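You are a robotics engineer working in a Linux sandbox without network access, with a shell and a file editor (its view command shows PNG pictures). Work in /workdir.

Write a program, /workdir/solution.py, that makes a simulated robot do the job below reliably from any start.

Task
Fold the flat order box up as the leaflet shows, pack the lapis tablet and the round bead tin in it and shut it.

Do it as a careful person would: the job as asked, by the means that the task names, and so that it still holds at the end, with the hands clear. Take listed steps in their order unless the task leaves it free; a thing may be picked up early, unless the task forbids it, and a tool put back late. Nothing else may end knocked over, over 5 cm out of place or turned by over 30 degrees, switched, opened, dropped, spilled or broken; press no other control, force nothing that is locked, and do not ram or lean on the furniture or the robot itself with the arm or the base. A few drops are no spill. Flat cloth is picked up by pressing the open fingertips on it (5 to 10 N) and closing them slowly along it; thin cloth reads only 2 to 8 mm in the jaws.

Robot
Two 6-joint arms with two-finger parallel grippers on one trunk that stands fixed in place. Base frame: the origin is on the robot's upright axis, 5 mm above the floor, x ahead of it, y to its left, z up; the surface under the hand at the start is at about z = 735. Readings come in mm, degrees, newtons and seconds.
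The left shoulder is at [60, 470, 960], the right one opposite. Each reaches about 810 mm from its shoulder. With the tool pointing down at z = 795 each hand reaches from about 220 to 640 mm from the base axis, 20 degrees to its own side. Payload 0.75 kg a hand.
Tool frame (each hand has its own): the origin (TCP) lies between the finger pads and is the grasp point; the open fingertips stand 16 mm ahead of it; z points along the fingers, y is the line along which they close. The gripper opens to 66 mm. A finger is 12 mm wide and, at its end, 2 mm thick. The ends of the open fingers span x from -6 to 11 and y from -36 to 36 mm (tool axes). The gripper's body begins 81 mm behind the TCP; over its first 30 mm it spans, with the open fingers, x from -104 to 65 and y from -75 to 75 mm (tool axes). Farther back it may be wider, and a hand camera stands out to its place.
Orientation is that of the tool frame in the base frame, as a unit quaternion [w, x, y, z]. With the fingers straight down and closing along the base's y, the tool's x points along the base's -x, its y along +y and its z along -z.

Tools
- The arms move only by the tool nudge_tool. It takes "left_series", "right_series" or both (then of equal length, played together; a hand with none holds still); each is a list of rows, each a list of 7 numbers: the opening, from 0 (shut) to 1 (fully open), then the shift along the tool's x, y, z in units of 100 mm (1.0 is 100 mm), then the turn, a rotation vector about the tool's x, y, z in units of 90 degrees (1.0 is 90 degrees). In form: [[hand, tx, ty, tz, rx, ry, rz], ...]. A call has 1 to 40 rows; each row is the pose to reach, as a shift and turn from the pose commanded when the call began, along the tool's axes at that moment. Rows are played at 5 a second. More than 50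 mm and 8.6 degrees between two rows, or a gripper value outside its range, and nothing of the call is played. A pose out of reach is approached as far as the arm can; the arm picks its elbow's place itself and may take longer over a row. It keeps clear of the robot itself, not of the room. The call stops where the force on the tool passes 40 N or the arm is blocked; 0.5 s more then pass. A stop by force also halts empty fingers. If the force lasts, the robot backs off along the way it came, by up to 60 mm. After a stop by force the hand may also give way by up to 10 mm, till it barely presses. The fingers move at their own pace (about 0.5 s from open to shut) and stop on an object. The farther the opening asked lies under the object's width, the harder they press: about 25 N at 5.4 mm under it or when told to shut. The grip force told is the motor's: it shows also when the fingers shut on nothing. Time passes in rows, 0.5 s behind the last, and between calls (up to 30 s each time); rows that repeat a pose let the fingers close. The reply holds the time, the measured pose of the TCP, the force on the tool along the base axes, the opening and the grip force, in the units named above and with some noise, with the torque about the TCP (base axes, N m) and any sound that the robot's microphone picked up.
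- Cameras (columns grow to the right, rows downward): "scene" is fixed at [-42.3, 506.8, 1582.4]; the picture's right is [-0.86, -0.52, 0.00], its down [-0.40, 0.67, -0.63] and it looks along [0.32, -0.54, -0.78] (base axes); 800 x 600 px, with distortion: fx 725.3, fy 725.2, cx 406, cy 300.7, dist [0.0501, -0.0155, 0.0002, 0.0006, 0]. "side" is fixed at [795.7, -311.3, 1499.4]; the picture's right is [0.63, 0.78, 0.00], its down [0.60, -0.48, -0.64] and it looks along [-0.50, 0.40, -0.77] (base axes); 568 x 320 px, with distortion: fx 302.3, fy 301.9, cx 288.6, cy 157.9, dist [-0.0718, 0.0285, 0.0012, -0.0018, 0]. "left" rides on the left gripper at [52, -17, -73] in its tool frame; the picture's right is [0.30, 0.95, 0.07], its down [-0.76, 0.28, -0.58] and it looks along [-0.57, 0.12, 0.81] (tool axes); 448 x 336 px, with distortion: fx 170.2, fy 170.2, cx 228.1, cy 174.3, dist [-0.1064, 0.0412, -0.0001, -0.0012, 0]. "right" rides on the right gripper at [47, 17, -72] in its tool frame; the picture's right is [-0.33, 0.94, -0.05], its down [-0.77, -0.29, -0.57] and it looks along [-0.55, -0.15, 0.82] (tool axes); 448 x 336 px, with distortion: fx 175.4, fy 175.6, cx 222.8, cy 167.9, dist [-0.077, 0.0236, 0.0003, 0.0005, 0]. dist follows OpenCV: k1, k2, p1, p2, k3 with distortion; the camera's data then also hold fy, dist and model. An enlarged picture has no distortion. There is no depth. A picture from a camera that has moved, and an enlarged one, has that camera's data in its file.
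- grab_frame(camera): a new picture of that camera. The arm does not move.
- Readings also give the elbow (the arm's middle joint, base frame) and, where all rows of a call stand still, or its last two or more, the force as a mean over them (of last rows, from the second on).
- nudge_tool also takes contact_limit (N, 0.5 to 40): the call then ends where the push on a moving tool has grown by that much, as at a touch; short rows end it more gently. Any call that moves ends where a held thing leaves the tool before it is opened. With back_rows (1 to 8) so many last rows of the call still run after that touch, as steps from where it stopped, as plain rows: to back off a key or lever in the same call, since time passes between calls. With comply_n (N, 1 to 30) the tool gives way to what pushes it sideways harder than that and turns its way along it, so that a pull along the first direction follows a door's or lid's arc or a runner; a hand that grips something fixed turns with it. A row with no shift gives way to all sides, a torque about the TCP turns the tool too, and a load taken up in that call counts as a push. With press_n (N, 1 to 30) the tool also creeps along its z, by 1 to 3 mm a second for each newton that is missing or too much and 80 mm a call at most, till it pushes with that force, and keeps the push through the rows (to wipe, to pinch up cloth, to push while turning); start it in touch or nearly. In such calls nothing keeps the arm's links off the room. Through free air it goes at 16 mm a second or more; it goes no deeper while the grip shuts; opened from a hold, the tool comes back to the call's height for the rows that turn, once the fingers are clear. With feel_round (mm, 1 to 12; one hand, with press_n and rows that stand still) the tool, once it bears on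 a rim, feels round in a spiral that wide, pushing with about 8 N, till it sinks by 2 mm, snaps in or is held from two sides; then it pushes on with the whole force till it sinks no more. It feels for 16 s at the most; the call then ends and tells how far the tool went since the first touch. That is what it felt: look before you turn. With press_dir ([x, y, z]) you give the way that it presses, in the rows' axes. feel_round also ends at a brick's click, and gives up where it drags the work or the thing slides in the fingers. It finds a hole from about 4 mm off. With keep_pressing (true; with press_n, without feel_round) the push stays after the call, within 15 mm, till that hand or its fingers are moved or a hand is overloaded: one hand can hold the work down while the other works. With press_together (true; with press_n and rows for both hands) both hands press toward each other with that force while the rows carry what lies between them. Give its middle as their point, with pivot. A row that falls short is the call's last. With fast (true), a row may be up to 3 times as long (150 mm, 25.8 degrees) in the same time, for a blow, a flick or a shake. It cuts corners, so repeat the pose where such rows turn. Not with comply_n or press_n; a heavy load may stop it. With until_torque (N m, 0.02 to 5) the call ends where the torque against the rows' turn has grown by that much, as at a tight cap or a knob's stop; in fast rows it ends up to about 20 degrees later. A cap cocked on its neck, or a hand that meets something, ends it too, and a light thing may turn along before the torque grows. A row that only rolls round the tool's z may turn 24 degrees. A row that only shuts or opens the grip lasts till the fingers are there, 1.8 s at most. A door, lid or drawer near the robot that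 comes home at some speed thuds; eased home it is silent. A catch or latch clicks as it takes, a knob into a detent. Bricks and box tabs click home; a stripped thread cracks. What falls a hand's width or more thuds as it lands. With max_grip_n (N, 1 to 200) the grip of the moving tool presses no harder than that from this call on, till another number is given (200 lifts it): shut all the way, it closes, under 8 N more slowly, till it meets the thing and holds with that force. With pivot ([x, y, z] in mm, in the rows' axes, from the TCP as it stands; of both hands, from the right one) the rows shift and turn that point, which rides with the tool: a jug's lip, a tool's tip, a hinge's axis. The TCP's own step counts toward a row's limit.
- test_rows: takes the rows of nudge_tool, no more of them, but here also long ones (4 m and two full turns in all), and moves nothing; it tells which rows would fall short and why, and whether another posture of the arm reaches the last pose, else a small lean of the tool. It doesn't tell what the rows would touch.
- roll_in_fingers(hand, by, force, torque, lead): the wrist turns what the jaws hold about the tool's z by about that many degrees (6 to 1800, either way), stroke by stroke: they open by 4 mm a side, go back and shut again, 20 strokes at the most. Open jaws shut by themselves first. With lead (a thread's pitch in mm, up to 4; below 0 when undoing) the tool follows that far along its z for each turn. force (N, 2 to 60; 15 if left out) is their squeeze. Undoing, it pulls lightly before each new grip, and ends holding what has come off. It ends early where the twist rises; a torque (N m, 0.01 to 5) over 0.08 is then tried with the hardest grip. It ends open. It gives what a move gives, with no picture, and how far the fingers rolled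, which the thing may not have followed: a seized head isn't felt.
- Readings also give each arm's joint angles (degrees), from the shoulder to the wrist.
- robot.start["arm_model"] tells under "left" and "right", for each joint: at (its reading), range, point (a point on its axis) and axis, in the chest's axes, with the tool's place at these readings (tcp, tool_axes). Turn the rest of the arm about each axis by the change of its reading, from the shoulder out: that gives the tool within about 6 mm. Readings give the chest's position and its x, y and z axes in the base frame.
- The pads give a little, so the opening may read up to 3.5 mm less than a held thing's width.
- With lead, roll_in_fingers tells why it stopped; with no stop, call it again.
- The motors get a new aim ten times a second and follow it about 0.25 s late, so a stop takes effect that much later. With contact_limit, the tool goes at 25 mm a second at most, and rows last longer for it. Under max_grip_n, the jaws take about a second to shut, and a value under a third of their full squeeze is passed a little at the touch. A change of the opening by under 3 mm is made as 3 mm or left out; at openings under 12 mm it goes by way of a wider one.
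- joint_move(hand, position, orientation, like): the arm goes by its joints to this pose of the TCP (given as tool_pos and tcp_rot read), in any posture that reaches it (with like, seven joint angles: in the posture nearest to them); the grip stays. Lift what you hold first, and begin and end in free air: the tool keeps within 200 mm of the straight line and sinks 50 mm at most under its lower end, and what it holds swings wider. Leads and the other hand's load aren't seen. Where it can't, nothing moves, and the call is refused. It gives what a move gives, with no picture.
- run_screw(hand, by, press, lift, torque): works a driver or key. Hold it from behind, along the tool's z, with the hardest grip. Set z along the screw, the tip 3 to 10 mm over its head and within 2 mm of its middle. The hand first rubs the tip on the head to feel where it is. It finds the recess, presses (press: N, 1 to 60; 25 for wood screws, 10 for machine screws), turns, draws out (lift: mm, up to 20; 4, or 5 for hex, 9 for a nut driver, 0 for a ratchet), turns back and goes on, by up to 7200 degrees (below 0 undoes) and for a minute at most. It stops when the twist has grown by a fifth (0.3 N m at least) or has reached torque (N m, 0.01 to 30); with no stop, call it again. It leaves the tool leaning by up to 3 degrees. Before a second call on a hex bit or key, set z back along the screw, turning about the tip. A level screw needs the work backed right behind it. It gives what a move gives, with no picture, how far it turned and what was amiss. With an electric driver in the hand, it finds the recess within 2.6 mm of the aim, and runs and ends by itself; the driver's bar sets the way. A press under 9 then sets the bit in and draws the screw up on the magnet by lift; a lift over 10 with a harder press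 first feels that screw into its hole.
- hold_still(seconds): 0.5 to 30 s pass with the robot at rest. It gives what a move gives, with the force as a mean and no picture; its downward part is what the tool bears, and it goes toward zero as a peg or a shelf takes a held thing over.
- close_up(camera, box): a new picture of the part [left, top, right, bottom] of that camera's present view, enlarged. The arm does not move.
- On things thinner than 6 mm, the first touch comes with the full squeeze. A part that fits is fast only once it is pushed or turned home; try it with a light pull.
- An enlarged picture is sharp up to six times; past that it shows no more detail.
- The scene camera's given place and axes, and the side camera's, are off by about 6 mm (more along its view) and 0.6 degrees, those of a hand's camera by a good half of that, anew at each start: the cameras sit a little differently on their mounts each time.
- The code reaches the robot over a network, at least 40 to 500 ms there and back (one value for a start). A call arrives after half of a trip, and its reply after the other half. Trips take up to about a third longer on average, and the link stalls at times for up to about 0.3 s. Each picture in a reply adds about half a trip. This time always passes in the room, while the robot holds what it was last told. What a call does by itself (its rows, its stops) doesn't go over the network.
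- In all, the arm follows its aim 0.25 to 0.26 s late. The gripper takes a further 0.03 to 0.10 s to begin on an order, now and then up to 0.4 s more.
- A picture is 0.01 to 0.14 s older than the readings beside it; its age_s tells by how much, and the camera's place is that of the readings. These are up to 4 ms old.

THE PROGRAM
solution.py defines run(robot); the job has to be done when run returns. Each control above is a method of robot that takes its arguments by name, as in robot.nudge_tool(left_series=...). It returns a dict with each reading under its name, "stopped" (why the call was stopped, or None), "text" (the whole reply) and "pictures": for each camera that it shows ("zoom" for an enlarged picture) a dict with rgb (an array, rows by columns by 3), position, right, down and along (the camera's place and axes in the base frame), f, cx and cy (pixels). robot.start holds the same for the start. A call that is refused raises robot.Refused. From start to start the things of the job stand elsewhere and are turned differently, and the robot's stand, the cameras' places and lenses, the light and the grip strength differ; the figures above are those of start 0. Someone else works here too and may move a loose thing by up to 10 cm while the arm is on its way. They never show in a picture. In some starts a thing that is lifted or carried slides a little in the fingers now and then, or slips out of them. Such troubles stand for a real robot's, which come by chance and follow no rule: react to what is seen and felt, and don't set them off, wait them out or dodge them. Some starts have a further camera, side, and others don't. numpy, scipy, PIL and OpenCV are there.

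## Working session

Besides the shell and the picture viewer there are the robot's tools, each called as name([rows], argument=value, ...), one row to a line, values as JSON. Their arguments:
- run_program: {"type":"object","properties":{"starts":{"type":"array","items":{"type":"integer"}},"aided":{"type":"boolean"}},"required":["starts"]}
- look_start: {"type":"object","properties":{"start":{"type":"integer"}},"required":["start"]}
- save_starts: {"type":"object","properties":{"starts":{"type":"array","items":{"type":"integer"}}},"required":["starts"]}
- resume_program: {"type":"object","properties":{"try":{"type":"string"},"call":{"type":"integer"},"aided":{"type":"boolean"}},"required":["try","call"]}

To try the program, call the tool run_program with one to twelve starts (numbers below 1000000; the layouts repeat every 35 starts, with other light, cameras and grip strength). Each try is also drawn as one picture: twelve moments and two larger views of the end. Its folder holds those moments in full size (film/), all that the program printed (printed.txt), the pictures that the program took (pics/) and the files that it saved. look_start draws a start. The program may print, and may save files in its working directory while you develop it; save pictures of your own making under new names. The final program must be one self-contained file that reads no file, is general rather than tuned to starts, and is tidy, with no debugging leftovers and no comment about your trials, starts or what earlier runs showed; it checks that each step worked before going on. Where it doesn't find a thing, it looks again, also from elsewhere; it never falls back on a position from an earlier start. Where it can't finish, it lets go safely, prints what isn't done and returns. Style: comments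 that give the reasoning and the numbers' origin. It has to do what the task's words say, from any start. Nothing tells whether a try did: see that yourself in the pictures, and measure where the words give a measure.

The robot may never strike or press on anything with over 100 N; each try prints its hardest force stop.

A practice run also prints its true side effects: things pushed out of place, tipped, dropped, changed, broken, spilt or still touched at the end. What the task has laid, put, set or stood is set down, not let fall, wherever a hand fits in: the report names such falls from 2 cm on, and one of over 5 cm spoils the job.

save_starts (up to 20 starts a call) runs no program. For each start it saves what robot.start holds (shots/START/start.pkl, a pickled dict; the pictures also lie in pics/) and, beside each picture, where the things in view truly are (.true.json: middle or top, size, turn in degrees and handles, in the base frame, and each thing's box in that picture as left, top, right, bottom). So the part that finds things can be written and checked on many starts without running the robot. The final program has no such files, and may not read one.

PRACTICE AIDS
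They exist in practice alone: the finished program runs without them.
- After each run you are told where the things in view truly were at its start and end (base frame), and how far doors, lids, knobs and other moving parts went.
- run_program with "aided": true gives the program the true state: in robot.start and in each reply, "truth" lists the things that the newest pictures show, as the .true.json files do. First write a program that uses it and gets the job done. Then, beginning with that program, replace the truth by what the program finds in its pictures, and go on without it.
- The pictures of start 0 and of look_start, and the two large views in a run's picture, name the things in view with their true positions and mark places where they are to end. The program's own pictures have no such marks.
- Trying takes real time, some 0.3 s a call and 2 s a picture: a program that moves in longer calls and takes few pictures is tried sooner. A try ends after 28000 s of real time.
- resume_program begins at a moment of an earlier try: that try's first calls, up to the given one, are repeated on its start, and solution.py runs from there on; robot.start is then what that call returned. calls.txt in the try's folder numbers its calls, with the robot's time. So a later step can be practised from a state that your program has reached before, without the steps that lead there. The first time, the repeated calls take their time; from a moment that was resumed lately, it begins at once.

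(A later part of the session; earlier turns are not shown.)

```bash
cd /workdir && cat src/50_job.py
```

```text
# ---------------------------------------------------------------- the job

Item = namedtuple("Item", "frame size")     # frame: middle of its underside, x along its length


class Job:
    def __init__(self, robot):
        self.robot = robot
        self.room = Room(735)
        self.arms = Mover(robot, self.room)
        self.left, self.right = self.arms.both

    # ------------------------------------------------------------ moving about the box

    def at(self, point, axes, grip=None, finger=0, push=(0, 0, 0)):
        """A step told in the box's frame, for the middle between the fingertips or for one of them."""
        frame = self.box.frame
        return Step(frame @ pose(point, axes) @ pose([0, -finger * (grip or 0) / 2, 0]), grip, frame[:3, :3] @ push)

    def go(self, arm, path, speed=60, rest=0):
        if not self.arms.move({arm: path}, speed, free=False, rest=rest):
            raise Trouble("a hand was stopped")

    def headroom(self):
        top = max(apply(T, slab(name)[1])[:, 2].max() for name, T in self.box.places().items())
        return max(top - self.room.table, 20) + 25

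    def approach(self, arm, step):
        self.arms.travel(arm, step, self.headroom())

    def park(self, arm):
        self.approach(arm, Step(pose([320, arm.side * 340, self.room.table + 150], slanted(arm, 15))))

    def hold(self, arm, y, lean, z=0.0, x=0.0, brace=(0, 0)):
        """Pin the card to the table with both fingertips."""
        step, = self.arms.roomiest(arm, [[self.at([x, y, z + 2 + 5 * sin(lean)], slanted(arm, lean, 0, turn * arm.side), 0)]
                                         for turn in (0, 15, 30, 45)])
        self.approach(arm, step._replace(pose=raised(step.pose, 9)))
        self.go(arm, [step, step._replace(push=self.box.frame[:3, :3] @ [*brace, -45])], 40)

    # ------------------------------------------------------------ the tablet and the tin

    def grasps(self, item):
        """Ways to take an item across its width, told in its frame: upright ones first."""
        turns = range(0, 360, 30) if item.size[0] == item.size[1] else (0, 180)
        return [pose(Z * (3 + 5 * sin(abs(lean))), rz(turn) @ ry(lean) @ aim(-Z, Y)) @ pose(Z * abs(lean) / 45)
                for lean in (0, 15, -15, 30, -30, 42, -42) for turn in turns]

    def carry(self, arm, item, places):
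        """Take an item to the first of these places that suits."""
        wide = min(OPEN, item.size[1] + 14)
        take, put = self.arms.roomiest(arm, [[Step(item.frame @ grasp, OPEN), Step(place @ grasp, wide)]
                                             for grasp in self.grasps(item) for place in places])
        self.approach(arm, take._replace(pose=raised(take.pose, 24)))
        self.go(arm, [take, take._replace(grip=item.size[1] - 9)], 40, rest=3)
        self.arms.travel(arm, Step(raised(put.pose, 8)), self.headroom() + 10)
        self.go(arm, [Step(put.pose, push=-3 * Z)], 30, rest=1)
        self.go(arm, put, rest=2)

    # ------------------------------------------------------------ folding

    def stance(self, arm, crease, along, lean, tilt):
        """Steps for the finger that works from outside an edge, told by its distance out from the
        crease and its height. Tilted outward, its inner face is a ramp for the card."""
        panel = PANELS[crease]
        out, axis = panel.out, np.cross(Z, panel.out)
        axes = about(axis, tilt) @ slanted(arm, lean, 0, 90 * out[1])

        def step(x, z, push=0, down=0, grip=OPEN):
            return self.at(panel.hinge + along * abs(axis) + x * out + (z + 4.85 * sin(lean)) * Z, axes, grip,
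                           np.sign(axes[:, 1] @ out), -push * out - down * Z)

        return step

    def get_under(self, arm, step, name, length, force, lift):
        """Rub an edge up off the table until it stays high enough for a fingertip to go under it."""
        self.approach(arm, step(length + 7, 8))
        for _ in range(5):
            if apply(self.box.places()[name], slab(name)[0])[:, 2].max() > self.room.table + 4:
                return
            self.go(arm, [step(length + 7, 3), step(length + 7, -1, 0, 4), step(length - 2, -1, 3, 4),
                          step(length, 0, force, 4)], 20)
            self.go(arm, [step(length * cos(a), length * sin(a), force) for a in np.linspace(0, lift, 4)[1:]], 12 + length / 5)
            self.go(arm, [step(length + 3, length * sin(lift - 4)), step(length + 10, 10)], 60)
            self.box.angles[name] = 8
            self.look()
        raise Trouble(f"the {name} does not come off the table")

    def fold(self, name, along, angle, rest):
        arm, panel = self.right, PANELS[name]
        length = (panel.outline @ panel.out[:2]).max() - panel.hinge @ panel.out

        def arc(a, depth, push):
            b = max(a, 70)
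            return (length * cos(a) + 1.5 * sin(a) - depth * cos(b), 1.5 + length * sin(a) - 1.5 * cos(a) - depth * sin(b),
                    push * sin(b), -push * cos(b), OPEN - a / 3)

        step = max([self.stance(arm, name, along, lean, tilt) for tilt in (15, 8) for lean in (27, 18, 10, 0)],
                   key=lambda step: self.arms.margin(arm, [step(length + 6, 0), step(*arc(70, 12, 0)), step(*arc(angle, 12, 0))]))
        self.get_under(arm, step, name, length, 26, 24)
        self.go(arm, [step(length + 6, 1), step(length - 2, 1, 8), step(*arc(20, 10, 8)), step(*arc(35, 13, 8))], 30)
        self.go(arm, [step(*arc(a, 12, 12)) for a in np.linspace(50, angle, 7)], 60, rest=rest)
        self.go(arm, [step(*arc(a, 10, 0)) for a in np.linspace(angle, angle / 2, 4)] + [step(length / 2, 65, 0, 0, 50)], 80)
        self.box.angles[name] = .6 * (angle - 10)
        self.look()

    def slide(self, arm, shift):
        """Wipe the flat blank along under both fingertips."""
        step = self.at([0, -30, 4], slanted(arm, 15), 60)
        self.approach(arm, step._replace(pose=raised(step.pose, 5)))
        self.arms.move({arm: [step] * 6 + [Step(pose(shift) @ step.pose)]}, 40, False, press_n=5,
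                       press_dir=(-step.pose[2, :3]).tolist())
        arm.in_step = False
        self.arms.lift(arm, 50)
        self.box.frame = pose(shift) @ self.box.frame
        self.look()

    def shift(self, arm, k, frame):
        """Carry the box by a raised side."""
        a = self.box.angles[SIDES[k] + " side"]
        grasps = [self.at([k * (SIDE_X + 24 * cos(a)), y, 1.5 + 24 * sin(a)], slanted(arm, lean, k * (85 - a) / 2), 30)
                  for lean in (15, 30, 5) for y in (0, -45, 45)]
        change = frame @ inv(self.box.frame)
        take, put = self.arms.roomiest(arm, [[grasp, Step(change @ grasp.pose, 0)] for grasp in grasps])
        self.approach(arm, take)
        self.go(arm, take._replace(grip=0), rest=3)
        self.go(arm, put, 80)
        self.go(arm, put._replace(grip=30), rest=2)
        self.box.frame = frame
        self.look()

    def ear(self, arm, k, top):
        e = arm.side

        def plan(lean, tilt):
            def step(a, z, grip, finger, r=38):
                return self.at([k * (84 - r * sin(a)), e * (EAR_Y + 3 + r * cos(a)), z], slanted(arm, lean, tilt), grip, finger * k * e)

            return [[step(-25, 16, 45, 1)], [step(a, 16, 45, 1) for a in range(0, 81, 20)],
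                    [step(a, 16, 45, 1) for a in (50, 20)] + [step(20, 60, 45, 1), step(10, 60, 20, -1), step(10, 30, 20, -1)],
                    [step(a, 30, 38 * sin(a) + np.interp(a, (90, 130), (14, 2)), -1) for a in range(30, 136, 15)],
                    [step(180, 30, top, 1)], [step(180, 30, 32, 1), step(180, 65, 32, 1)]]

        begin, *strokes = max([plan(lean, tilt * k) for tilt in (4, 0) for lean in (20, 12, 28)],
                              key=lambda p: self.arms.margin(arm, sum(p, [])))
        self.approach(arm, *begin)
        for stroke in strokes:
            self.go(arm, stroke)
        self.look()

    def front(self):
        arm = self.left

        def step(y, z, lean, grip, finger, push=(0, 0)):
            return self.at([0, y, z], aim([0, -sin(lean), -cos(lean)], Y), grip, finger, [0, -push[0], -push[1]])

        def roll(b, r=33):
            y, z = (np.array([FRONT_Y, 49.6]) + 6.8 * np.array([-sin(b / 2), cos(b / 2)])
                    + r * np.array([-sin(b), cos(b)]) + 1.5 * np.array([cos(b), sin(b)]))
            lean, force = np.interp(b, [0, 90, 135, 170], [45, 25, 10, 0]), np.interp(b, [0, 90, 180], [6, 10, 0])
            return step(y, z, lean, max(0, (78.5 - y) / cos(lean)), -1, (max(0, force * cos(b)), force * sin(b)))

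        self.get_under(arm, self.stance(arm, "front wall", 0, 0, 15), "inner wall", FRONT_END - FRONT_Y, 8, 20)
        def arc(a, r, grip=60, finger=1):
            return step(FRONT_Y + r * cos(a), 2 + r * sin(a), 45, grip, finger)

        self.approach(arm, arc(4, 112))
        self.go(arm, [arc(0, 110), step(186, 0, 45, 60, 1, (0, 4)), step(172, 0, 45, 60, 1, (3, 3))], 25)
        self.go(arm, [arc(4, 88)], 30)
        self.go(arm, [arc(20, 65), arc(50, 44), arc(75, 38), arc(90, 38)])
        self.go(arm, [arc(60, 40), arc(30, 60), arc(30, 125), arc(25, 100, 0, -1)], 100)
        self.go(arm, [arc(a, 78, 0, -1) for a in (40, 60, 75)] + [roll(0, 22)])
        self.go(arm, [roll(20, 22)], 40)
        self.go(arm, [roll(45, 26)], 40)
        self.go(arm, [roll(68), roll(90)], 50)
        self.go(arm, [roll(112), roll(135)], 40)
        self.go(arm, [roll(150), roll(165), roll(180)], 40)
        self.go(arm, roll(180)._replace(grip=0), rest=3)
        self.go(arm, step(55, 17, 0, 30, -1), rest=3)
        self.look()


    def back(self):
        arm = self.right

        def arc(a, r, lean=30):
            return self.at([0, BACK_Y - r * cos(a), 4 + r * sin(a)], slanted(arm, lean), 40)

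        self.get_under(arm, self.stance(arm, "back wall", 0, 0, 15), "flap", BACK_Y - BACK_END, 7, 9)
        self.approach(arm, arc(1, 250))
        self.go(arm, [arc(0, 240), arc(0, 226), arc(4, 215)], 30)
        self.go(arm, [arc(a, r) for a, r in ((15, 200), (35, 185), (55, 180), (75, 180), (92, 180))], 100)
        self.go(arm, [arc(a, r) for a, r in ((70, 180), (45, 190), (20, 215), (15, 275))], 120)
        self.go(arm, [arc(40, 280), arc(62, 260), arc(62, 170)], 150)
        self.go(arm, [arc(a, 170) for a in (45, 30, 15, 0)], 80, rest=2)
        self.go(arm, arc(30, 170), 100)
        self.look()

    def shut(self):
        arm = self.right

        def step(hinge, a, r, push=0):
            return self.at([0, BACK_Y - r * cos(a), hinge + 4 + r * sin(a)], slanted(arm, 35), 40, 0, -push * Z)

        self.approach(arm, step(0, 1, 215))
        self.go(arm, [step(0, 0, 200), step(0, 0, 186), step(0, 4, 175)], 30)
        self.go(arm, [step(0, a, 160) for a in (20, 40, 60, 75, 90)], 90)
        for angles in ((105, 120), (130,), (140,), (150,)):
            self.go(arm, [step(WALL, a, 112) for a in angles], 50)
        self.go(self.left, [self.left.goal, self.at([0, 110, 70], slanted(self.left, 40))])
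        for a in (160, 168, 180):
            self.go(arm, step(WALL, a, 112), 30)
        self.go(arm, step(WALL, 180, 112, 25), 30, rest=5)
        self.go(arm, step(WALL, 150, 112), 30)
```

```bash
cd /workdir && cat src/10_geometry.py src/15_hand.py src/20_arm.py
```

```text
from collections import namedtuple

import cv2
import numpy as np
from numpy.linalg import inv, norm
from scipy.optimize import least_squares
from scipy.spatial.transform import Rotation


class Trouble(Exception):
    """A step could not be brought off."""


# ---------------------------------------------------------------- geometry

X, Y, Z = np.eye(3)


def unit(v):
    v = np.asarray(v, float)
    return v / norm(v)


def sin(deg):
    return np.sin(np.radians(deg))


def cos(deg):
    return np.cos(np.radians(deg))


def rx(a):
    return np.array([[1, 0, 0], [0, cos(a), -sin(a)], [0, sin(a), cos(a)]])


def ry(a):
    return np.array([[cos(a), 0, sin(a)], [0, 1, 0], [-sin(a), 0, cos(a)]])


def rz(a):
    return np.array([[cos(a), -sin(a), 0], [sin(a), cos(a), 0], [0, 0, 1]])


def about(axis, deg):
    return Rotation.from_rotvec(unit(axis) * deg, degrees=True).as_matrix()


def heading(v):
    return np.degrees(np.arctan2(v[1], v[0]))


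def wrap(deg):
    return (deg + 180) % 360 - 180


def pose(place=(0, 0, 0), axes=np.eye(3)):
    T = np.eye(4)
    T[:3, :3], T[:3, 3] = axes, place
    return T


def apply(T, points):
    return np.asarray(points, float) @ T[:3, :3].T + T[:3, 3]


def small(v):
    """The pose of a shift (mm) and a rotation vector (degrees)."""
    return pose(v[:3], cv2.Rodrigues(np.radians(np.asarray(v[3:6], float)))[0])


def between(A, B):
    """The shift and turn that lead from pose A to pose B, in A's axes."""
    D = inv(A) @ B
    return np.r_[D[:3, 3], Rotation.from_matrix(D[:3, :3]).as_rotvec(degrees=True)]


def aim(along, closing):
    """Tool axes with the fingers pointing `along`, closing as nearly along `closing` as can be."""
    z = unit(along)
    y = unit(closing - z * np.dot(z, closing))
    return np.column_stack([np.cross(y, z), y, z])


def robust_fit(misses, doubt, values, rounds=4):
    """Least squares in which a miss beyond 1 counts less and less, and each value is expected
    within its `doubt` of zero. Gives the values and their covariance."""
    for _ in range(rounds):
        now = misses(values)
        slopes = np.array([misses(values + step) - now for step in np.diag(doubt) / 1000]) * 1000
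        weighted = slopes / (1 + now ** 2)
        covariance = inv(weighted @ slopes.T + np.eye(len(doubt)))
        values = values - doubt * (covariance @ (weighted @ now + values / doubt))
    return values, covariance * np.outer(doubt, doubt)


# ---------------------------------------------------------------- the hands

# A finger is a wedge, 9.7 by 2 mm at its tip. Per mm back from there, its half width, its
# thickness and the gap at its inner face grow by this much, and its middle drifts by this much
# along the tool's x (measured in pictures of it).
FINGER_WIDENS, FINGER_THICKENS, FINGER_GAP, FINGER_DRIFT = .275, .34, .09, -.075


def on_finger(side, opening, across, through, back):
    """A finger's point, `across` its width (-1 to 1) and `through` its thickness (0 to 1)."""
    grown = np.minimum(back, 65)
    y = opening / 2 + FINGER_GAP * grown + through * (2 + FINGER_THICKENS * grown)
    return np.stack([across * (4.85 + FINGER_WIDENS * grown) + FINGER_DRIFT * grown, side * y, -back], -1)


def balls(xs, ys, zs, radius):
    return [(x, y, z, radius) for x in xs for y in ys for z in zs]


# The rest of a hand as balls that cover it, from the fingertips (measured in pictures of it).
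HAND_BODY = np.array(balls((-29, -4, 21), range(-69, 70, 23), [-96], 12)     # the fingers' rail
                     + balls((-22, -4), (-15, 15), [-124], 26)               # motor
                     + balls([-4], [0], (-165, -205), 34)                    # wrist
                     + balls((-97, -70), (-11, 11), [-131], 25)              # housing on the back
                     + balls((30, 50), (-17, 17), [-100], 15))               # camera


def finger_balls(opening):
    back = np.array([8, 22, 42, 64])
    return np.vstack([np.column_stack([on_finger(side, opening, 0, .5, back), 4 + FINGER_WIDENS * back])
                      for side in (1, -1)])


# ---------------------------------------------------------------- the arms

TIP = pose([4, 0, 16])      # every pose in this program is that of the fingertips, not the TCP
OPEN = 66.0
# Link lengths, from the joint points in arm_model: the upper arm is cranked 60 by 300.
UPPER, CRANK = np.hypot(60, 300), np.degrees(np.arctan2(60, 300))
FOREARM, HAND = 300.0, 200.0
TOOL_AT_ZERO = np.array([[0, 0, 1.], [0, 1, 0], [-1, 0, 0]])
# A joint rests off its command by SAG degrees per N m of weight, give or take the PLAY that
# friction holds it in (measured as reading minus command; the rest is learnt while moving).
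SAG = np.array([.26, .175, .11, .55, .43, 1.6])
PLAY = np.array([.21, .6, .48, .2, .27, .25])
PLAY_PER_NM = np.array([0, .07, 0, 0, 0, 0])

# A point of a path: the fingertips' pose, the opening (None keeps it) and a force to bear on with.
Step = namedtuple("Step", "pose grip push", defaults=(None, np.zeros(3)))


class Arm:
    """One arm's kinematics, with the errors between command, reading and true pose."""

    def __init__(self, name, start):
        model = start["arm_model"][name]
        self.name = name
        self.side = 1 if name == "left" else -1
        self.shoulder = np.add(model["point"][1], [0, 0, start["chest position"][2]])
        self.limits = np.delete(model["range"], 2, 0)
        self.offset = np.zeros(6)       # true joint angle minus reading
        self.flex = np.zeros(6)         # more of that, per N m of weight
        self.mount = np.eye(4)          # the hand camera, seen from the fingertips
        self.way = np.zeros(6)          # which way each joint last turned, -1 to 1
        self.learnt = np.zeros((2, 6))  # what SAG and PLAY miss, turning down and turning up
        self.update(start)
        self.command = self.read
        self.sent = self.q
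        self.goal = self.tip
        self.grip = self.width
        self.push = np.zeros(3)
        self.free = True
        self.in_step = False            # whether `command` is known, or only guessed from the reading

    def update(self, reply):
        w, *xyz = reply[self.name + "_tcp_rot"]
        axes = Rotation.from_quat([*xyz, w]).as_matrix()
        self.read = pose(reply[self.name + "_tool_pos"], axes) @ TIP
        # The pose is steadier than the angles told; these only pick the wrist's posture.
        told = np.delete(reply[self.name + "_joint angles"], 2)
        told[[0, 3, 5]] *= -self.side
        self.q = self.solve(self.read, told)
        self.width = reply[self.name + "_grip_width"]
        self.force = np.array(reply[self.name + "_wrist_force"])

    def chain(self, q):
        """Fingertip pose, elbow, wrist and the six joint axes."""
        waist = rz(q[0])
        elbow = self.shoulder + waist @ ry(q[1] + CRANK) @ Z * UPPER
        fore = waist @ ry(q[1] + q[2] - 90) @ rx(q[3])
        wrist = elbow + fore[:, 0] * FOREARM
        hand = fore @ ry(q[4]) @ rx(q[5])
        axes = np.array([Z, waist[:, 1], waist[:, 1], fore[:, 0], fore[:, 1], hand[:, 0]])
        return pose(wrist + hand[:, 0] * HAND, hand @ TOOL_AT_ZERO) @ TIP, elbow, wrist, axes

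    def forward(self, q):
        return self.chain(q)[0]

    def solve(self, T, like=None):
        """Joint angles for a pose; out of reach, those of the stretched arm."""
        w = apply(T, -TIP[:3, 3] - HAND * Z) - self.shoulder
        d = np.clip(norm(w), 50, UPPER + FOREARM - .01)
        q0 = heading(w)
        q1 = heading([w[2], norm(w[:2])]) - CRANK - np.degrees(
            np.arccos((UPPER ** 2 + d * d - FOREARM ** 2) / (2 * UPPER * d)))
        q2 = CRANK + np.degrees(np.arccos((d * d - UPPER ** 2 - FOREARM ** 2) / (2 * UPPER * FOREARM)))
        W = (rz(q0) @ ry(q1 + q2 - 90)).T @ T[:3, :3] @ TOOL_AT_ZERO.T
        q = np.array([q0, q1, q2, heading([-W[2, 0], W[1, 0]]),
                      np.degrees(np.arccos(np.clip(W[0, 0], -1, 1))), heading([W[0, 2], W[0, 1]])])
        flipped = wrap(q * [1, 1, 1, 1, -1, 1] + [0, 0, 0, 180, 0, 180])
        if like is not None and abs(flipped - like).sum() < abs(q - like).sum():
            return flipped
        return q

    def slack(self, q):
        """Degrees left to the nearest joint limit, or to an elbow too straight to steer."""
        return min((q - self.limits[:, 0]).min(), (self.limits[:, 1] - q).min(), q[2] - CRANK - 10)

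    def body(self, q, opening):
        """Balls (x, y, z, radius) that cover the fingers, the rest of the hand and the forearm."""
        T, elbow, wrist, _ = self.chain(q)
        hand = np.vstack([finger_balls(opening), HAND_BODY])
        forearm = np.linspace([*wrist, 36], [*elbow, 42], 7)
        return np.vstack([np.column_stack([apply(T, hand[:, :3]), hand[:, 3]]), forearm])

    def weight(self, q):
        """Torque of the links' weight on each joint, N m (rough masses: only its shape matters)."""
        T, elbow, wrist, axes = self.chain(q)
        places = np.array([self.shoulder, self.shoulder, elbow, wrist, wrist, wrist])
        torque = np.zeros(6)
        for kg, centre, borne_by in ((.8, .3 * self.shoulder + .7 * elbow, 2), (.75, (elbow + wrist) / 2, 3),
                                     (.9, apply(T, [-16, 0, -136]), 6)):
            lever = (centre - places) / 1000
            torque[:borne_by] += (9.81 * kg * (lever[:, 0] * axes[:, 1] - lever[:, 1] * axes[:, 0]))[:borne_by]
        return torque

    def torque(self, q, force):
        """Joint torques, N m, that make the fingertips bear on with this force."""
        T, elbow, wrist, axes = self.chain(q)
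        places = np.array([self.shoulder, self.shoulder, elbow, wrist, wrist, wrist])
        return (np.cross(T[:3, 3] - places, force) * axes).sum(1) / 1000

    def true_pose(self, q):
        return self.forward(q + self.offset + self.flex * self.weight(q))

    @property
    def tip(self):
        return self.true_pose(self.q)

    def reading_for(self, T, like=None):
        q = self.solve(T, like)
        return q - self.offset - self.flex * self.weight(q)

    def lag(self, q, way):
        """Reading minus command for joints that came to rest turning that way."""
        load = self.weight(q)
        learnt = (self.learnt[0] * (1 - way) + self.learnt[1] * (1 + way)) / 2
        return SAG * load - way * (PLAY + PLAY_PER_NM * abs(load)) + learnt

    def learn(self, rate):
        miss = np.clip(self.q - self.sent - self.lag(self.q, self.way), -.6, .6)
        self.learnt[0] += rate * miss * (self.way < -.9)
        self.learnt[1] += rate * miss * (self.way > .9)
        self.learnt = np.clip(self.learnt, -1.5, 1.5)


class Arms:
    """Moves both arms through true fingertip poses, ahead of their sag and friction."""

    def __init__(self, robot):
        self.robot = robot
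        self.left, self.right = self.both = Arm("left", robot.start), Arm("right", robot.start)
        self.reply = robot.start

    def other(self, arm):
        return self.left if arm is self.right else self.right

    def call(self, tool, **arguments):
        self.reply = getattr(self.robot, tool)(**arguments)
        for arm in self.both:
            arm.update(self.reply)
        return self.reply

    def swing(self, arm, T):
        """Go by the joints, through free air. This also tells us the command anew."""
        q = arm.reading_for(T)
        way = np.sign(q - arm.q)
        sent = q - arm.lag(q, way)
        tcp = arm.forward(sent) @ inv(TIP)
        like = np.insert(sent, 2, 0)
        like[[0, 4, 6]] *= -arm.side
        self.call("joint_move", hand=arm.name, position=tcp[:3, 3].tolist(), like=like.tolist(),
                  orientation=np.roll(Rotation.from_matrix(tcp[:3, :3]).as_quat(), 1).tolist())
        arm.way, arm.sent, arm.command, arm.goal, arm.in_step = way, sent, tcp @ TIP, T, True

    def move(self, paths, speed=120, free=True, rest=0, **options):
        """Follow {arm: [Step or pose, ...]} at `speed` mm/s; lists of equal length go in step.
        `free` says that the hands end in the air, so the joints' lag can be learnt from them."""
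        legs = {arm: [p if isinstance(p, Step) else Step(p) for p in (path if isinstance(path, list) else [path])]
                for arm, path in paths.items()}
        rows = {arm: [] for arm in legs}
        state = {arm: (Step(arm.goal, arm.grip, arm.push), arm.way,
                       arm.q if arm.free else arm.reading_for(arm.goal, arm.q)) for arm in legs}
        for k in range(max(map(len, legs.values()))):
            ends = {arm: leg[min(k, len(leg) - 1)] for arm, leg in legs.items()}
            spans = {arm: between(state[arm][0].pose, ends[arm].pose) for arm in legs}
            # Five rows a second. A degree of turn counts as 4 mm, what it moves the wrist by,
            # and a newton as 1 mm, what the arm gives under it.
            length = max(max(norm(s[:3]), 4 * norm(s[3:]), norm(ends[arm].push - state[arm][0].push))
                         for arm, s in spans.items())
            count = int(length * 5 / speed + .9) or 1
            for arm, end in ends.items():
                begin, way, q = state[arm]
                end = end._replace(grip=begin.grip) if end.grip is None else end
                for t in np.arange(1, count + 1) / count:
                    before, q = q, arm.reading_for(begin.pose @ small(spans[arm] * t), q)
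                    if arm.slack(q) < 2:
                        raise Trouble(f"the {arm.name} arm cannot reach {q.round()}")
                    way = np.clip(way + (q - before) / .04, -1, 1)
                    push = begin.push + (end.push - begin.push) * t
                    extra = SAG * arm.torque(q, push) if push.any() else 0
                    if end.push.any():
                        way = way * np.minimum(1, abs(q - before) / .02)   # at rest, friction needs no help
                    rows[arm].append((q - arm.lag(q, way) + extra, begin.grip + (end.grip - begin.grip) * t))
                state[arm] = end, way, q
        for arm in legs:
            rows[arm] += rows[arm][-1:] * rest
            (arm.goal, arm.grip, arm.push), arm.way, _ = state[arm]
            arm.free = free
        done = self.play(rows, options)
        if done and free:
            for arm in legs:
                arm.learn(.5)
        return done

    def play(self, rows, options):
        """Send joint-space rows as nudges, halving any that pass 50 mm or 8.6 degrees."""
        arms = list(rows)
        todo = [[(arm.forward(q), grip) for arm, (q, grip) in zip(arms, row)] for row in zip(*rows.values())]
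        while todo:
            series, last = [], [arm.command for arm in arms]
            while todo and len(series) < 40:
                steps = [between(A, B) for A, (B, _) in zip(last, todo[0])]
                if any(norm(s[:3]) > 49 or norm(s[3:]) > 8.3 for s in steps):
                    todo.insert(0, [(A @ small(s / 2), g) for A, s, (_, g) in zip(last, steps, todo[0])])
                    continue
                series.append(todo.pop(0))
                last = [T for T, _ in series[-1]]
                if any(norm(between(arm.command, T)[3:]) > 120 for arm, T in zip(arms, last)):
                    break
            scale = np.repeat([100., 90.], 3)
            reply = self.call("nudge_tool", **options, **{
                arm.name + "_series": [[row[i][1] / OPEN, *(between(arm.command, row[i][0]) / scale).tolist()]
                                       for row in series] for i, arm in enumerate(arms)})
            for arm, T in zip(arms, last):
                arm.command, arm.sent = T, arm.solve(T, arm.q)
            if "short by" in reply["text"]:
                raise Trouble("a row fell short")
            if reply["stopped"]:
                for arm in self.both:
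                    arm.sent = arm.q - arm.lag(arm.q, 0 * arm.way)
                    arm.command, arm.goal, arm.push = arm.forward(arm.sent), arm.tip, np.zeros(3)
                    arm.in_step = False
                return False
        return True

    def settle(self, arm, within=1.0):
        """Repeat the goal until the fingertips read that near to it."""
        for _ in range(4):
            if norm(between(arm.tip, arm.goal)[:3]) < within:
                break
            self.move({arm: arm.goal})
```

```bash
cd /workdir && cat src/30_box.py src/35_vision.py src/40_room.py
```

```text
# ---------------------------------------------------------------- the box

# The blank as it lies flat, in mm from the middle of its floor, measured in pictures of it:
# y runs to the front wall, x to the far side, z up from the table.
CARD = 3.0
SIDE_X, EAR_Y, FRONT_Y, BACK_Y, WING_X = 81.5, 73.3, 76.5, -76.7, 77.0      # creases
WALL = 48.0
LID_Y, FLAP_Y = BACK_Y - WALL, -267.9
FRONT_END, BACK_END = 177.5, -307.0
EAR_IN, EAR_OUT = 84.5, 127.3
SIDES = {-1: "near", 1: "far"}

# `out` points from the crease at `hinge` out over the panel.
Panel = namedtuple("Panel", "parent hinge out outline")


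def mirrored(*half):
    return np.array(half + tuple((-x, y) for x, y in half[::-1]), np.float32)


def make_panels():
    panels = {
        "floor": Panel(None, 0 * Y, Y, mirrored((SIDE_X, BACK_Y), (SIDE_X, FRONT_Y))),
        "front wall": Panel("floor", FRONT_Y * Y, Y, mirrored((82.6, FRONT_Y), (82.6, 124.6))),
        "wall top": Panel("front wall", 124.6 * Y, Y, mirrored((78.3, 124.6), (78.3, 131.4))),
        "inner wall": Panel("wall top", 131.4 * Y, Y, mirrored(
            (78.3, 131.4), (75.5, FRONT_END), (62, FRONT_END), (60, 180.5), (29, 180.5), (27, FRONT_END))),
        "back wall": Panel("floor", BACK_Y * Y, -Y, mirrored((81.3, LID_Y), (81.3, BACK_Y))),
        "lid": Panel("back wall", LID_Y * Y, -Y, mirrored((77.3, FLAP_Y), (77.3, LID_Y))),
        "flap": Panel("lid", FLAP_Y * Y, -Y, mirrored((60.5, BACK_END), (72, FLAP_Y)))}
    for k, name in SIDES.items():
        def shape(*corners):
            return (np.array(corners) * [k, 1])[::k].astype(np.float32)

        panels[name + " side"] = Panel("floor", k * SIDE_X * X, k * X, shape(
            (SIDE_X, -EAR_Y), (129.3, -EAR_Y), (129.3, EAR_Y), (SIDE_X, EAR_Y)))
        panels[name + " front ear"] = Panel(name + " side", EAR_Y * Y, Y, shape(
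            (EAR_IN, EAR_Y), (EAR_OUT, EAR_Y), (EAR_OUT, 113.6), (117.3, 133), (EAR_IN, 133)))
        panels[name + " back ear"] = Panel(name + " side", -EAR_Y * Y, -Y, shape(
            (EAR_IN, -127.6), (117.5, -127.6), (EAR_OUT, -108), (EAR_OUT, -EAR_Y), (EAR_IN, -EAR_Y)))
        panels[name + " wing"] = Panel("lid", k * WING_X * X, k * X, shape(
            (WING_X, -260), (117, -245), (117, -174), (109, -158), (101, -146), (93, -137), (85, -132),
            (WING_X, -131)))
    return panels


PANELS = make_panels()


def rim(outline, step=4):
    """Points along an anticlockwise outline, clear of its corners, and its outward normals there."""
    points, normals = [], []
    for a, b in zip(outline, np.roll(outline, -1, 0)):
        length, along = norm(b - a), unit(b - a)
        for t in np.linspace(2.5, length - 2.5, int((length - 3) / step)):
            points.append([*a + along * t, CARD / 2])
            normals.append([along[1], -along[0], 0])
    return np.array(points), np.array(normals)


RIMS = {name: rim(panel.outline) for name, panel in PANELS.items()}


def creased(name, angle):
    """How a fold of `angle` degrees moves a panel against its parent."""
    panel = PANELS[name]
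    hinge = panel.hinge + CARD / 2 * Z
    turn = rx(angle * panel.out[1]) if panel.out[1] else ry(-angle * panel.out[0])
    return pose(hinge - turn @ hinge, turn)


class Box:
    """Where the box stands and how far each crease is folded."""

    def __init__(self, frame, angles=None):
        self.frame = frame
        self.angles = dict(angles or dict.fromkeys(PANELS, 0.0))

    def folded(self, changes):
        return Box(self.frame, {**self.angles, **changes})

    def moved(self, x, y, turn, z=0.0):
        return Box(self.frame @ pose([x, y, z], rz(turn)), self.angles)

    def places(self):
        """For each panel, the pose that takes its flat coordinates into the base frame."""
        places = {None: self.frame}
        for name, panel in PANELS.items():
            places[name] = places[panel.parent] @ creased(name, self.angles[name])
        del places[None]
        return places


# ---------------------------------------------------------------- pictures


class View:
    """A picture and the camera that took it."""

    def __init__(self, picture, arm=None):
        self.rgb = cv2.GaussianBlur(picture["rgb"].astype(np.float32), (0, 0), .7) + 8
        self.focal = np.array([picture["f"], picture.get("fy", picture["f"])])
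        self.centre = np.array([picture["cx"], picture["cy"]])
        self.dist = np.zeros(5) if picture.get("dist") is None else picture["dist"]
        self.size = np.array(self.rgb.shape[1::-1])
        axes = np.column_stack([picture["right"], picture["down"], picture["along"]])
        self.pose = pose(picture["position"], Rotation.from_matrix(axes).as_matrix())
        self.arm = arm
        if arm:
            self.q, self.opening, self.pose = arm.q, arm.width, arm.tip @ arm.mount

    def pixels(self, points, camera=None):
        p = apply(inv(self.pose if camera is None else camera), points)
        x, y = (np.clip(p[..., i] / np.maximum(p[..., 2], 1), -3, 3) for i in (0, 1))
        k1, k2, p1, p2, k3 = self.dist
        r2 = x * x + y * y
        bent = np.minimum(r2, 1.5 * norm(self.centre / self.focal) ** 2)   # the model holds in view only
        scale = 1 + bent * (k1 + bent * (k2 + bent * k3))
        return self.centre + self.focal * np.stack([x * scale + 2 * p1 * x * y + p2 * (r2 + 2 * x * x),
                                                    y * scale + 2 * p2 * x * y + p1 * (r2 + 2 * y * y)], -1)

    def colours(self, pixels):
        """Red, green and blue at these pixels; outside the picture a neutral black."""
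        found = cv2.remap(self.rgb, pixels.astype(np.float32).reshape(len(pixels), -1, 2), None,
                          cv2.INTER_LINEAR, borderValue=(1, 1, 1))
        return np.moveaxis(found.reshape(*pixels.shape[:-1], 3), -1, 0)

    def across(self, points, along, outward):
        """Pixels of points on edges that run `along`, and the picture's normals of these edges."""
        at = self.pixels(points)
        normals = (self.pixels(points + along) - at)[:, ::-1] * [1, -1]
        normals /= norm(normals, axis=1, keepdims=True) + 1e-9
        return at, normals * np.sign((normals * (self.pixels(points + outward) - at)).sum(1, keepdims=True))

    def find_edges(self, at, normals, reach, judge):
        """Search `reach` pixels along the normals for the sharpest step that `judge` accepts."""
        steps = np.arange(-reach - 3, reach + 3.1, .5)
        rgb = self.colours(at[:, None] + normals[:, None] * steps[:, None])
        slope = abs(rgb[:2, :, 5:-7] - rgb[:2, :, 7:-5]).sum(0)
        merit = slope * judge(rgb[:, :, :-12], rgb[:, :, 12:]) * (np.minimum(rgb[0, :, :-12], rgb[0, :, 12:]) > 8)
        rows, best = np.arange(len(at)), merit.argmax(1).clip(1, slope.shape[1] - 2)
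        before, peak, after = (slope[rows, best + i] for i in (-1, 0, 1))
        shift = steps[6:-6][best] + np.clip((after - before) / (4 * peak - 2 * before - 2 * after + 1e-6), -1, 1) / 2
        return at + normals * shift[:, None], merit[rows, best] > 14


def warmth(rgb):
    """Above zero for card and below it for the green mat; they differ by 0.3 or more in any light."""
    return np.log(rgb[0] / np.sqrt(rgb[1] * rgb[2]))


def card_on_mat(inside, outside):
    return (warmth(inside) > np.maximum(warmth(outside) + .2, .03)) & (outside[1] > 1.05 * outside[0])


def finger_on_anything(inside, outside):
    return (inside.max(0) < 110) & (outside[1] > 1.4 * inside[1])


def slab(name):
    outline = PANELS[name].outline
    return [np.column_stack([outline, np.full(len(outline), z)]) for z in (0, CARD)]


def paint(size, polygons):
    mask = np.zeros(size[::-1], np.uint8)
    for polygon in polygons:
        cv2.fillPoly(mask, [np.round(polygon * 16).astype(np.int32)], 1, shift=4)
    return mask


def box_mask(view, box):
    return paint(view.size, [view.pixels(apply(T, face)) for name, T in box.places().items() for face in slab(name)])


def lookup(mask, pixels):
    at = np.clip(np.round(pixels).astype(int), 0, np.array(mask.shape[1::-1]) - 1)
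    return mask[at[..., 1], at[..., 0]]


class Outline:
    """Edges found in a picture, and the points of a model that belong on them."""

    def __init__(self, view, places):
        self.view, self.places, self.points = view, places, {}
        self.found, self.normals = np.zeros((2, 0, 2))

    def search(self, name, points, at, normals, reach, judge):
        if len(points):
            found, good = self.view.find_edges(at, normals, reach, judge)
            self.points[name] = points[good]
            self.found, self.normals = np.vstack([self.found, found[good]]), np.vstack([self.normals, normals[good]])

    def misses(self, places=None, camera=None):
        """Pixels by which the model would miss the edges from these places or this camera."""
        places = places or self.places
        points = np.vstack([np.zeros((0, 3))] + [apply(places[name], p) for name, p in self.points.items()])
        return ((self.view.pixels(points, camera) - self.found) * self.normals).sum(1)


def box_outline(view, box, reach):
    """Where the box's edges stand against the mat."""
    outline, mask = Outline(view, box.places()), box_mask(view, box)
    for name, T in outline.places.items():
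        points, out = RIMS[name]
        sight = apply(inv(T), view.pose[:3, 3]) - points
        # Of a cut edge's two borders, the outline is the one between a seen and an unseen face.
        face = -np.sign((sight * out).sum(1) * sight[:, 2])[:, None] * Z
        points = points + face * CARD / 2
        at, normals = view.across(apply(T, points), np.cross(out, Z) @ T[:3, :3].T, (out + face) @ T[:3, :3].T)
        bare = lookup(mask, at + 3 * normals) + lookup(mask, at + 5 * normals) == 0
        bare &= ((at > 4) & (at < view.size - 5)).all(1)
        outline.search(name, points[bare], at[bare], normals[bare], reach, card_on_mat)
    return outline


def finger_outline(view, reach):
    """Where the ends of its own fingers show in a hand camera whose pose is told from them."""
    edges = []
    for side in (1, -1):
        flats = [0, -side, -FINGER_GAP], [0, side, FINGER_GAP + FINGER_THICKENS]
        for v, flat in enumerate(flats):
            edges += [(on_finger(side, view.opening, u, v, 0), X, flat, Z) for u in np.linspace(-.7, .7, 5)]
            for u in (1, -1):
                edge = on_finger(side, view.opening, u, v, np.arange(3, 22, 2))
                edges += [(point, edge[1] - edge[0], flat, [u, 0, FINGER_WIDENS + u * FINGER_DRIFT]) for point in edge]
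    points, along, one, other = np.array(edges).transpose(1, 0, 2)
    sight = view.pose[:3, 3] - points
    bare = (sight * one).sum(1) * (sight * other).sum(1) < 0
    outline = Outline(view, {"hand": np.eye(4)})
    outline.search("hand", points[bare], *view.across(points[bare], along[bare], (one + other)[bare]),
                   reach, finger_on_anything)
    return outline


def fit_camera(view, outline_within, reaches=(16, 8, 4, 2), doubt=(20, 4)):
    """Move the view's camera, by about `doubt` mm and degrees at most, until an outline fits.
    Gives the number of edge points that agree and the covariance of the camera's pose."""
    first = view.pose
    shift = np.zeros(6)
    for reach in reaches:
        outline = outline_within(reach)
        shift, covariance = robust_fit(lambda v: outline.misses(camera=first @ small(v)) * 4 / reach,
                                       np.repeat(doubt, 3), shift)
        view.pose = first @ small(shift)
    return (abs(outline.misses()) < .7).sum(), covariance


# The table as seen from above, in cells of 5 mm, over all that the arms can reach.
CELL, CORNER = 5, np.array([0, -800])
CELLS = np.stack(np.meshgrid(np.arange(0, 900, CELL), np.arange(0, 1500, CELL)), -1) + CORNER


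def cell_of(points):
    return (np.asarray(points)[..., :2] - CORNER) / CELL


def from_above(view, height, cells=CELLS):
    return view.colours(view.pixels(np.dstack([cells, np.full(cells.shape[:2], height)])))


def find_box(view, height, angles=None):
    """The best place for the box's shape in a picture, with card inside it and mat around it,
    for either way round. Each comes with a score between 0 and 1."""
    rgb = from_above(view, height)
    card = ((warmth(rgb) > .05) & (rgb[0] > 110)).astype(np.float32)
    mat = ((rgb[1] > 1.09 * rgb[0]) & (rgb[1] > 55)).astype(np.float32)
    found = []
    for turn in range(-90, 270, 5):
        shape = Box(pose(axes=rz(turn)), angles)
        inside = paint((141, 141), [apply(T, slab(name)[0])[:, :2] / CELL + 70 for name, T in shape.places().items()])
        ring = cv2.dilate(inside, np.ones((9, 9))) - inside
        score = cv2.filter2D(card - mat, -1, inside / inside.sum(), borderType=cv2.BORDER_CONSTANT)
        score *= cv2.filter2D(mat, -1, ring / ring.sum(), borderType=cv2.BORDER_CONSTANT)
        found.append((score.max(), Box(pose([*CELLS.reshape(-1, 2)[score.argmax()], height], rz(turn)), angles)))
    return [max(half, key=lambda scored: scored[0]) for half in (found[:36], found[36:])]


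# ---------------------------------------------------------------- calibration

# A hand camera's pose as measured against the blank while it lay in its place number `lie`,
# or, with no `lie`, against its own fingers.
Sighting = namedtuple("Sighting", "arm q lie camera weight")

# How far each error may be expected to go: joint offsets, flex per N m, the camera's mount.
ERROR_SIZES = np.array([2, 2, 2, 2, 2, 2, .01, .08, .25, 1, 1, 1, 3, 3, 4, .5, .5, .5])
# What the errors leave unexplained at the fingertips, in mm and degrees.
ARM_SCATTER, FINGER_SCATTER = np.repeat([.6, .15], 3), np.repeat([.2, 1.], 3)


class Calibration:
    """Finds the errors of the arms' readings, with the flat blank as the target."""

    def __init__(self, arms, start):
        self.arms, self.sightings, self.lies = arms, [], []
        for arm in arms:
            arm.mount = inv(arm.read) @ View(start["pictures"][arm.name]).pose
        self.mounts = [arm.mount for arm in arms]
        self.errors = np.zeros((2, len(ERROR_SIZES)))

    def add(self, view, target, covariance):
        """Note a fitted view of the blank in frame `target`, or of the fingers if that is None."""
        lever = inv(view.arm.mount)[:3, 3]
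        to_camera = np.block([[np.eye(3), np.cross(np.eye(3), np.radians(lever))], [np.zeros((3, 3)), np.eye(3)]])
        scatter = to_camera * (FINGER_SCATTER if target is None else ARM_SCATTER)
        weight = inv(np.linalg.cholesky(covariance + scatter @ scatter.T))
        if target is None:
            self.sightings.append(Sighting(view.arm, view.q, None, view.pose, weight))
        else:
            self.sightings.append(Sighting(view.arm, view.q, len(self.lies) - 1, inv(target) @ view.pose, weight))

    def solve(self):
        """Set the arms' errors to fit all sightings; gives the blank's present frame."""
        def adopt(values):
            self.errors = values[:self.errors.size].reshape(2, -1)
            for arm, mount, errors in zip(self.arms, self.mounts, self.errors * ERROR_SIZES):
                arm.offset, arm.flex, arm.mount = errors[:6], errors[6:12], mount @ small(errors[12:])
            height, *lies = values[self.errors.size:]
            self.lies = [pose([x, y, height], rz(turn)) for x, y, turn in np.reshape(lies, (-1, 3))]

        def misses(values):
            adopt(values)
            return np.concatenate([self.errors.ravel()] + [s.weight @ between(
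                s.camera, s.arm.mount if s.lie is None else inv(self.lies[s.lie]) @ s.arm.true_pose(s.q) @ s.arm.mount)
                for s in self.sightings])

        first = np.r_[self.errors.ravel(), self.lies[-1][2, 3],
                      np.ravel([[*T[:2, 3], heading(T[:, 0])] for T in self.lies])]
        fit = least_squares(lambda change: misses(first + change), 0 * first, diff_step=None, loss="soft_l1",
                            f_scale=2, max_nfev=30, ftol=1e-4)
        self.misses = misses(first + fit.x)[self.errors.size:].reshape(-1, 6)
        return self.lies[-1]


# ---------------------------------------------------------------- keeping clear

DECK_FRONT, DECK_TOP = 173, 842     # the robot's own deck, between its shoulders
AMPLE = 20                          # mm of clearance beyond which more is no better


class Room:
    """What the arms have to keep clear of."""

    def __init__(self, table):
        self.table = table

    def clearance(self, body):
        x, y, z, radius = body.T
        deck = np.hypot(np.maximum(x - DECK_FRONT, 0), np.maximum(z - DECK_TOP, 0))
        deck += np.minimum(np.maximum(x - DECK_FRONT, z - DECK_TOP), 0)
        # The table's height is known best, so less room is needed there; the fingers may touch it.
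        return min((deck - radius).min(), 2 * (z - radius - self.table)[8:].min())

    def margin(self, arm, T, opening, other=None):
        """Room to spare, in mm, for an arm at this pose beside the other one's body. A degree to
        a joint's limit, or to the straight wrist that cannot be steered, counts as 2 mm."""
        q = arm.solve(T)
        body = arm.body(q, opening)
        spare = min(AMPLE, 2 * (arm.slack(q) - 6), 2 * (q[4] - 10), self.clearance(body))
        if other is not None:
            gaps = norm(body[:, None, :3] - other[:, :3], axis=2) - body[:, None, 3] - other[:, 3]
            spare = min(spare, gaps.min())
        return spare


def raised(T, by):
    return pose(Z * by) @ T


def slanted(arm, lean, tilt=0.0, turn=0.0):
    """A hand that leans back toward its own side, tilts its top along x, and closes along x."""
    return rz(turn) @ ry(tilt) @ aim([0, -arm.side * sin(lean), -cos(lean)], arm.side * X)


class Mover(Arms):
    """Takes the hands from one piece of work to the next."""

    def __init__(self, robot, room):
        super().__init__(robot)
        self.room = room

    def margin(self, arm, steps):
        other = self.other(arm)
        body = other.body(other.solve(other.tip), other.width)
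        return min(self.room.margin(arm, step.pose, arm.grip if step.grip is None else step.grip, body)
                   for step in steps)

    def roomiest(self, arm, paths):
        """Of several ways to do a thing, the first one that has the most room."""
        path = max(paths, key=lambda steps: self.margin(arm, steps))
        if self.margin(arm, path) < -4:
            raise Trouble(f"the {arm.name} hand has no room")
        return path

    def over(self, arm, T, height):
        lowest = (arm.body(arm.solve(T), OPEN) @ [0, 0, 1, -1]).min()
        return raised(T, max(0, self.room.table + height - lowest))

    def lift(self, arm, height):
        """Let go of any push and rise until all of the hand is that high over the table."""
        T = self.over(arm, arm.goal, height)
        if T[2, 3] > arm.goal[2, 3] + 3 or arm.push.any():
            self.move({arm: [arm.goal, T]}, 160)
        if not arm.in_step:
            self.swing(arm, raised(T, 10))

    def travel(self, arm, step, height):
        """Rise, cross over by the joints, clear of the other arm, and come down onto `step`."""
        self.lift(arm, height)
        first, last = arm.solve(arm.goal), arm.solve(self.over(arm, step.pose, height))
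        grip = arm.grip if step.grip is None else step.grip

        def by_way_of(*stops):
            return [Step(arm.forward(q), grip) for a, b in zip(stops, stops[1:])
                    for q in np.linspace(a, b, int(abs(b - a).max() / 7) + 2)[1:]]

        def back(q, out, up):
            return arm.solve(pose([0, arm.side * out, up]) @ arm.forward(q))

        def spare(steps):
            dip = max(self.over(arm, s.pose, height)[2, 3] - s.pose[2, 3] for s in steps)
            return min(self.margin(arm, steps), AMPLE + 10 - 2 * dip)

        routes = [by_way_of(first, last)] + [by_way_of(first, back(first, *by), back(last, *by), last)
                                             for by in ((40, 20), (90, 40), (150, 60), (0, 80))]
        route = max(routes, key=spare)
        if spare(route) < -4:
            raise Trouble(f"the {arm.name} hand has no way through")
        if not (self.move({arm: route}, 200) and self.move({arm: step}, 140)):
            raise Trouble(f"the {arm.name} hand met something on its way")
        self.settle(arm)
```

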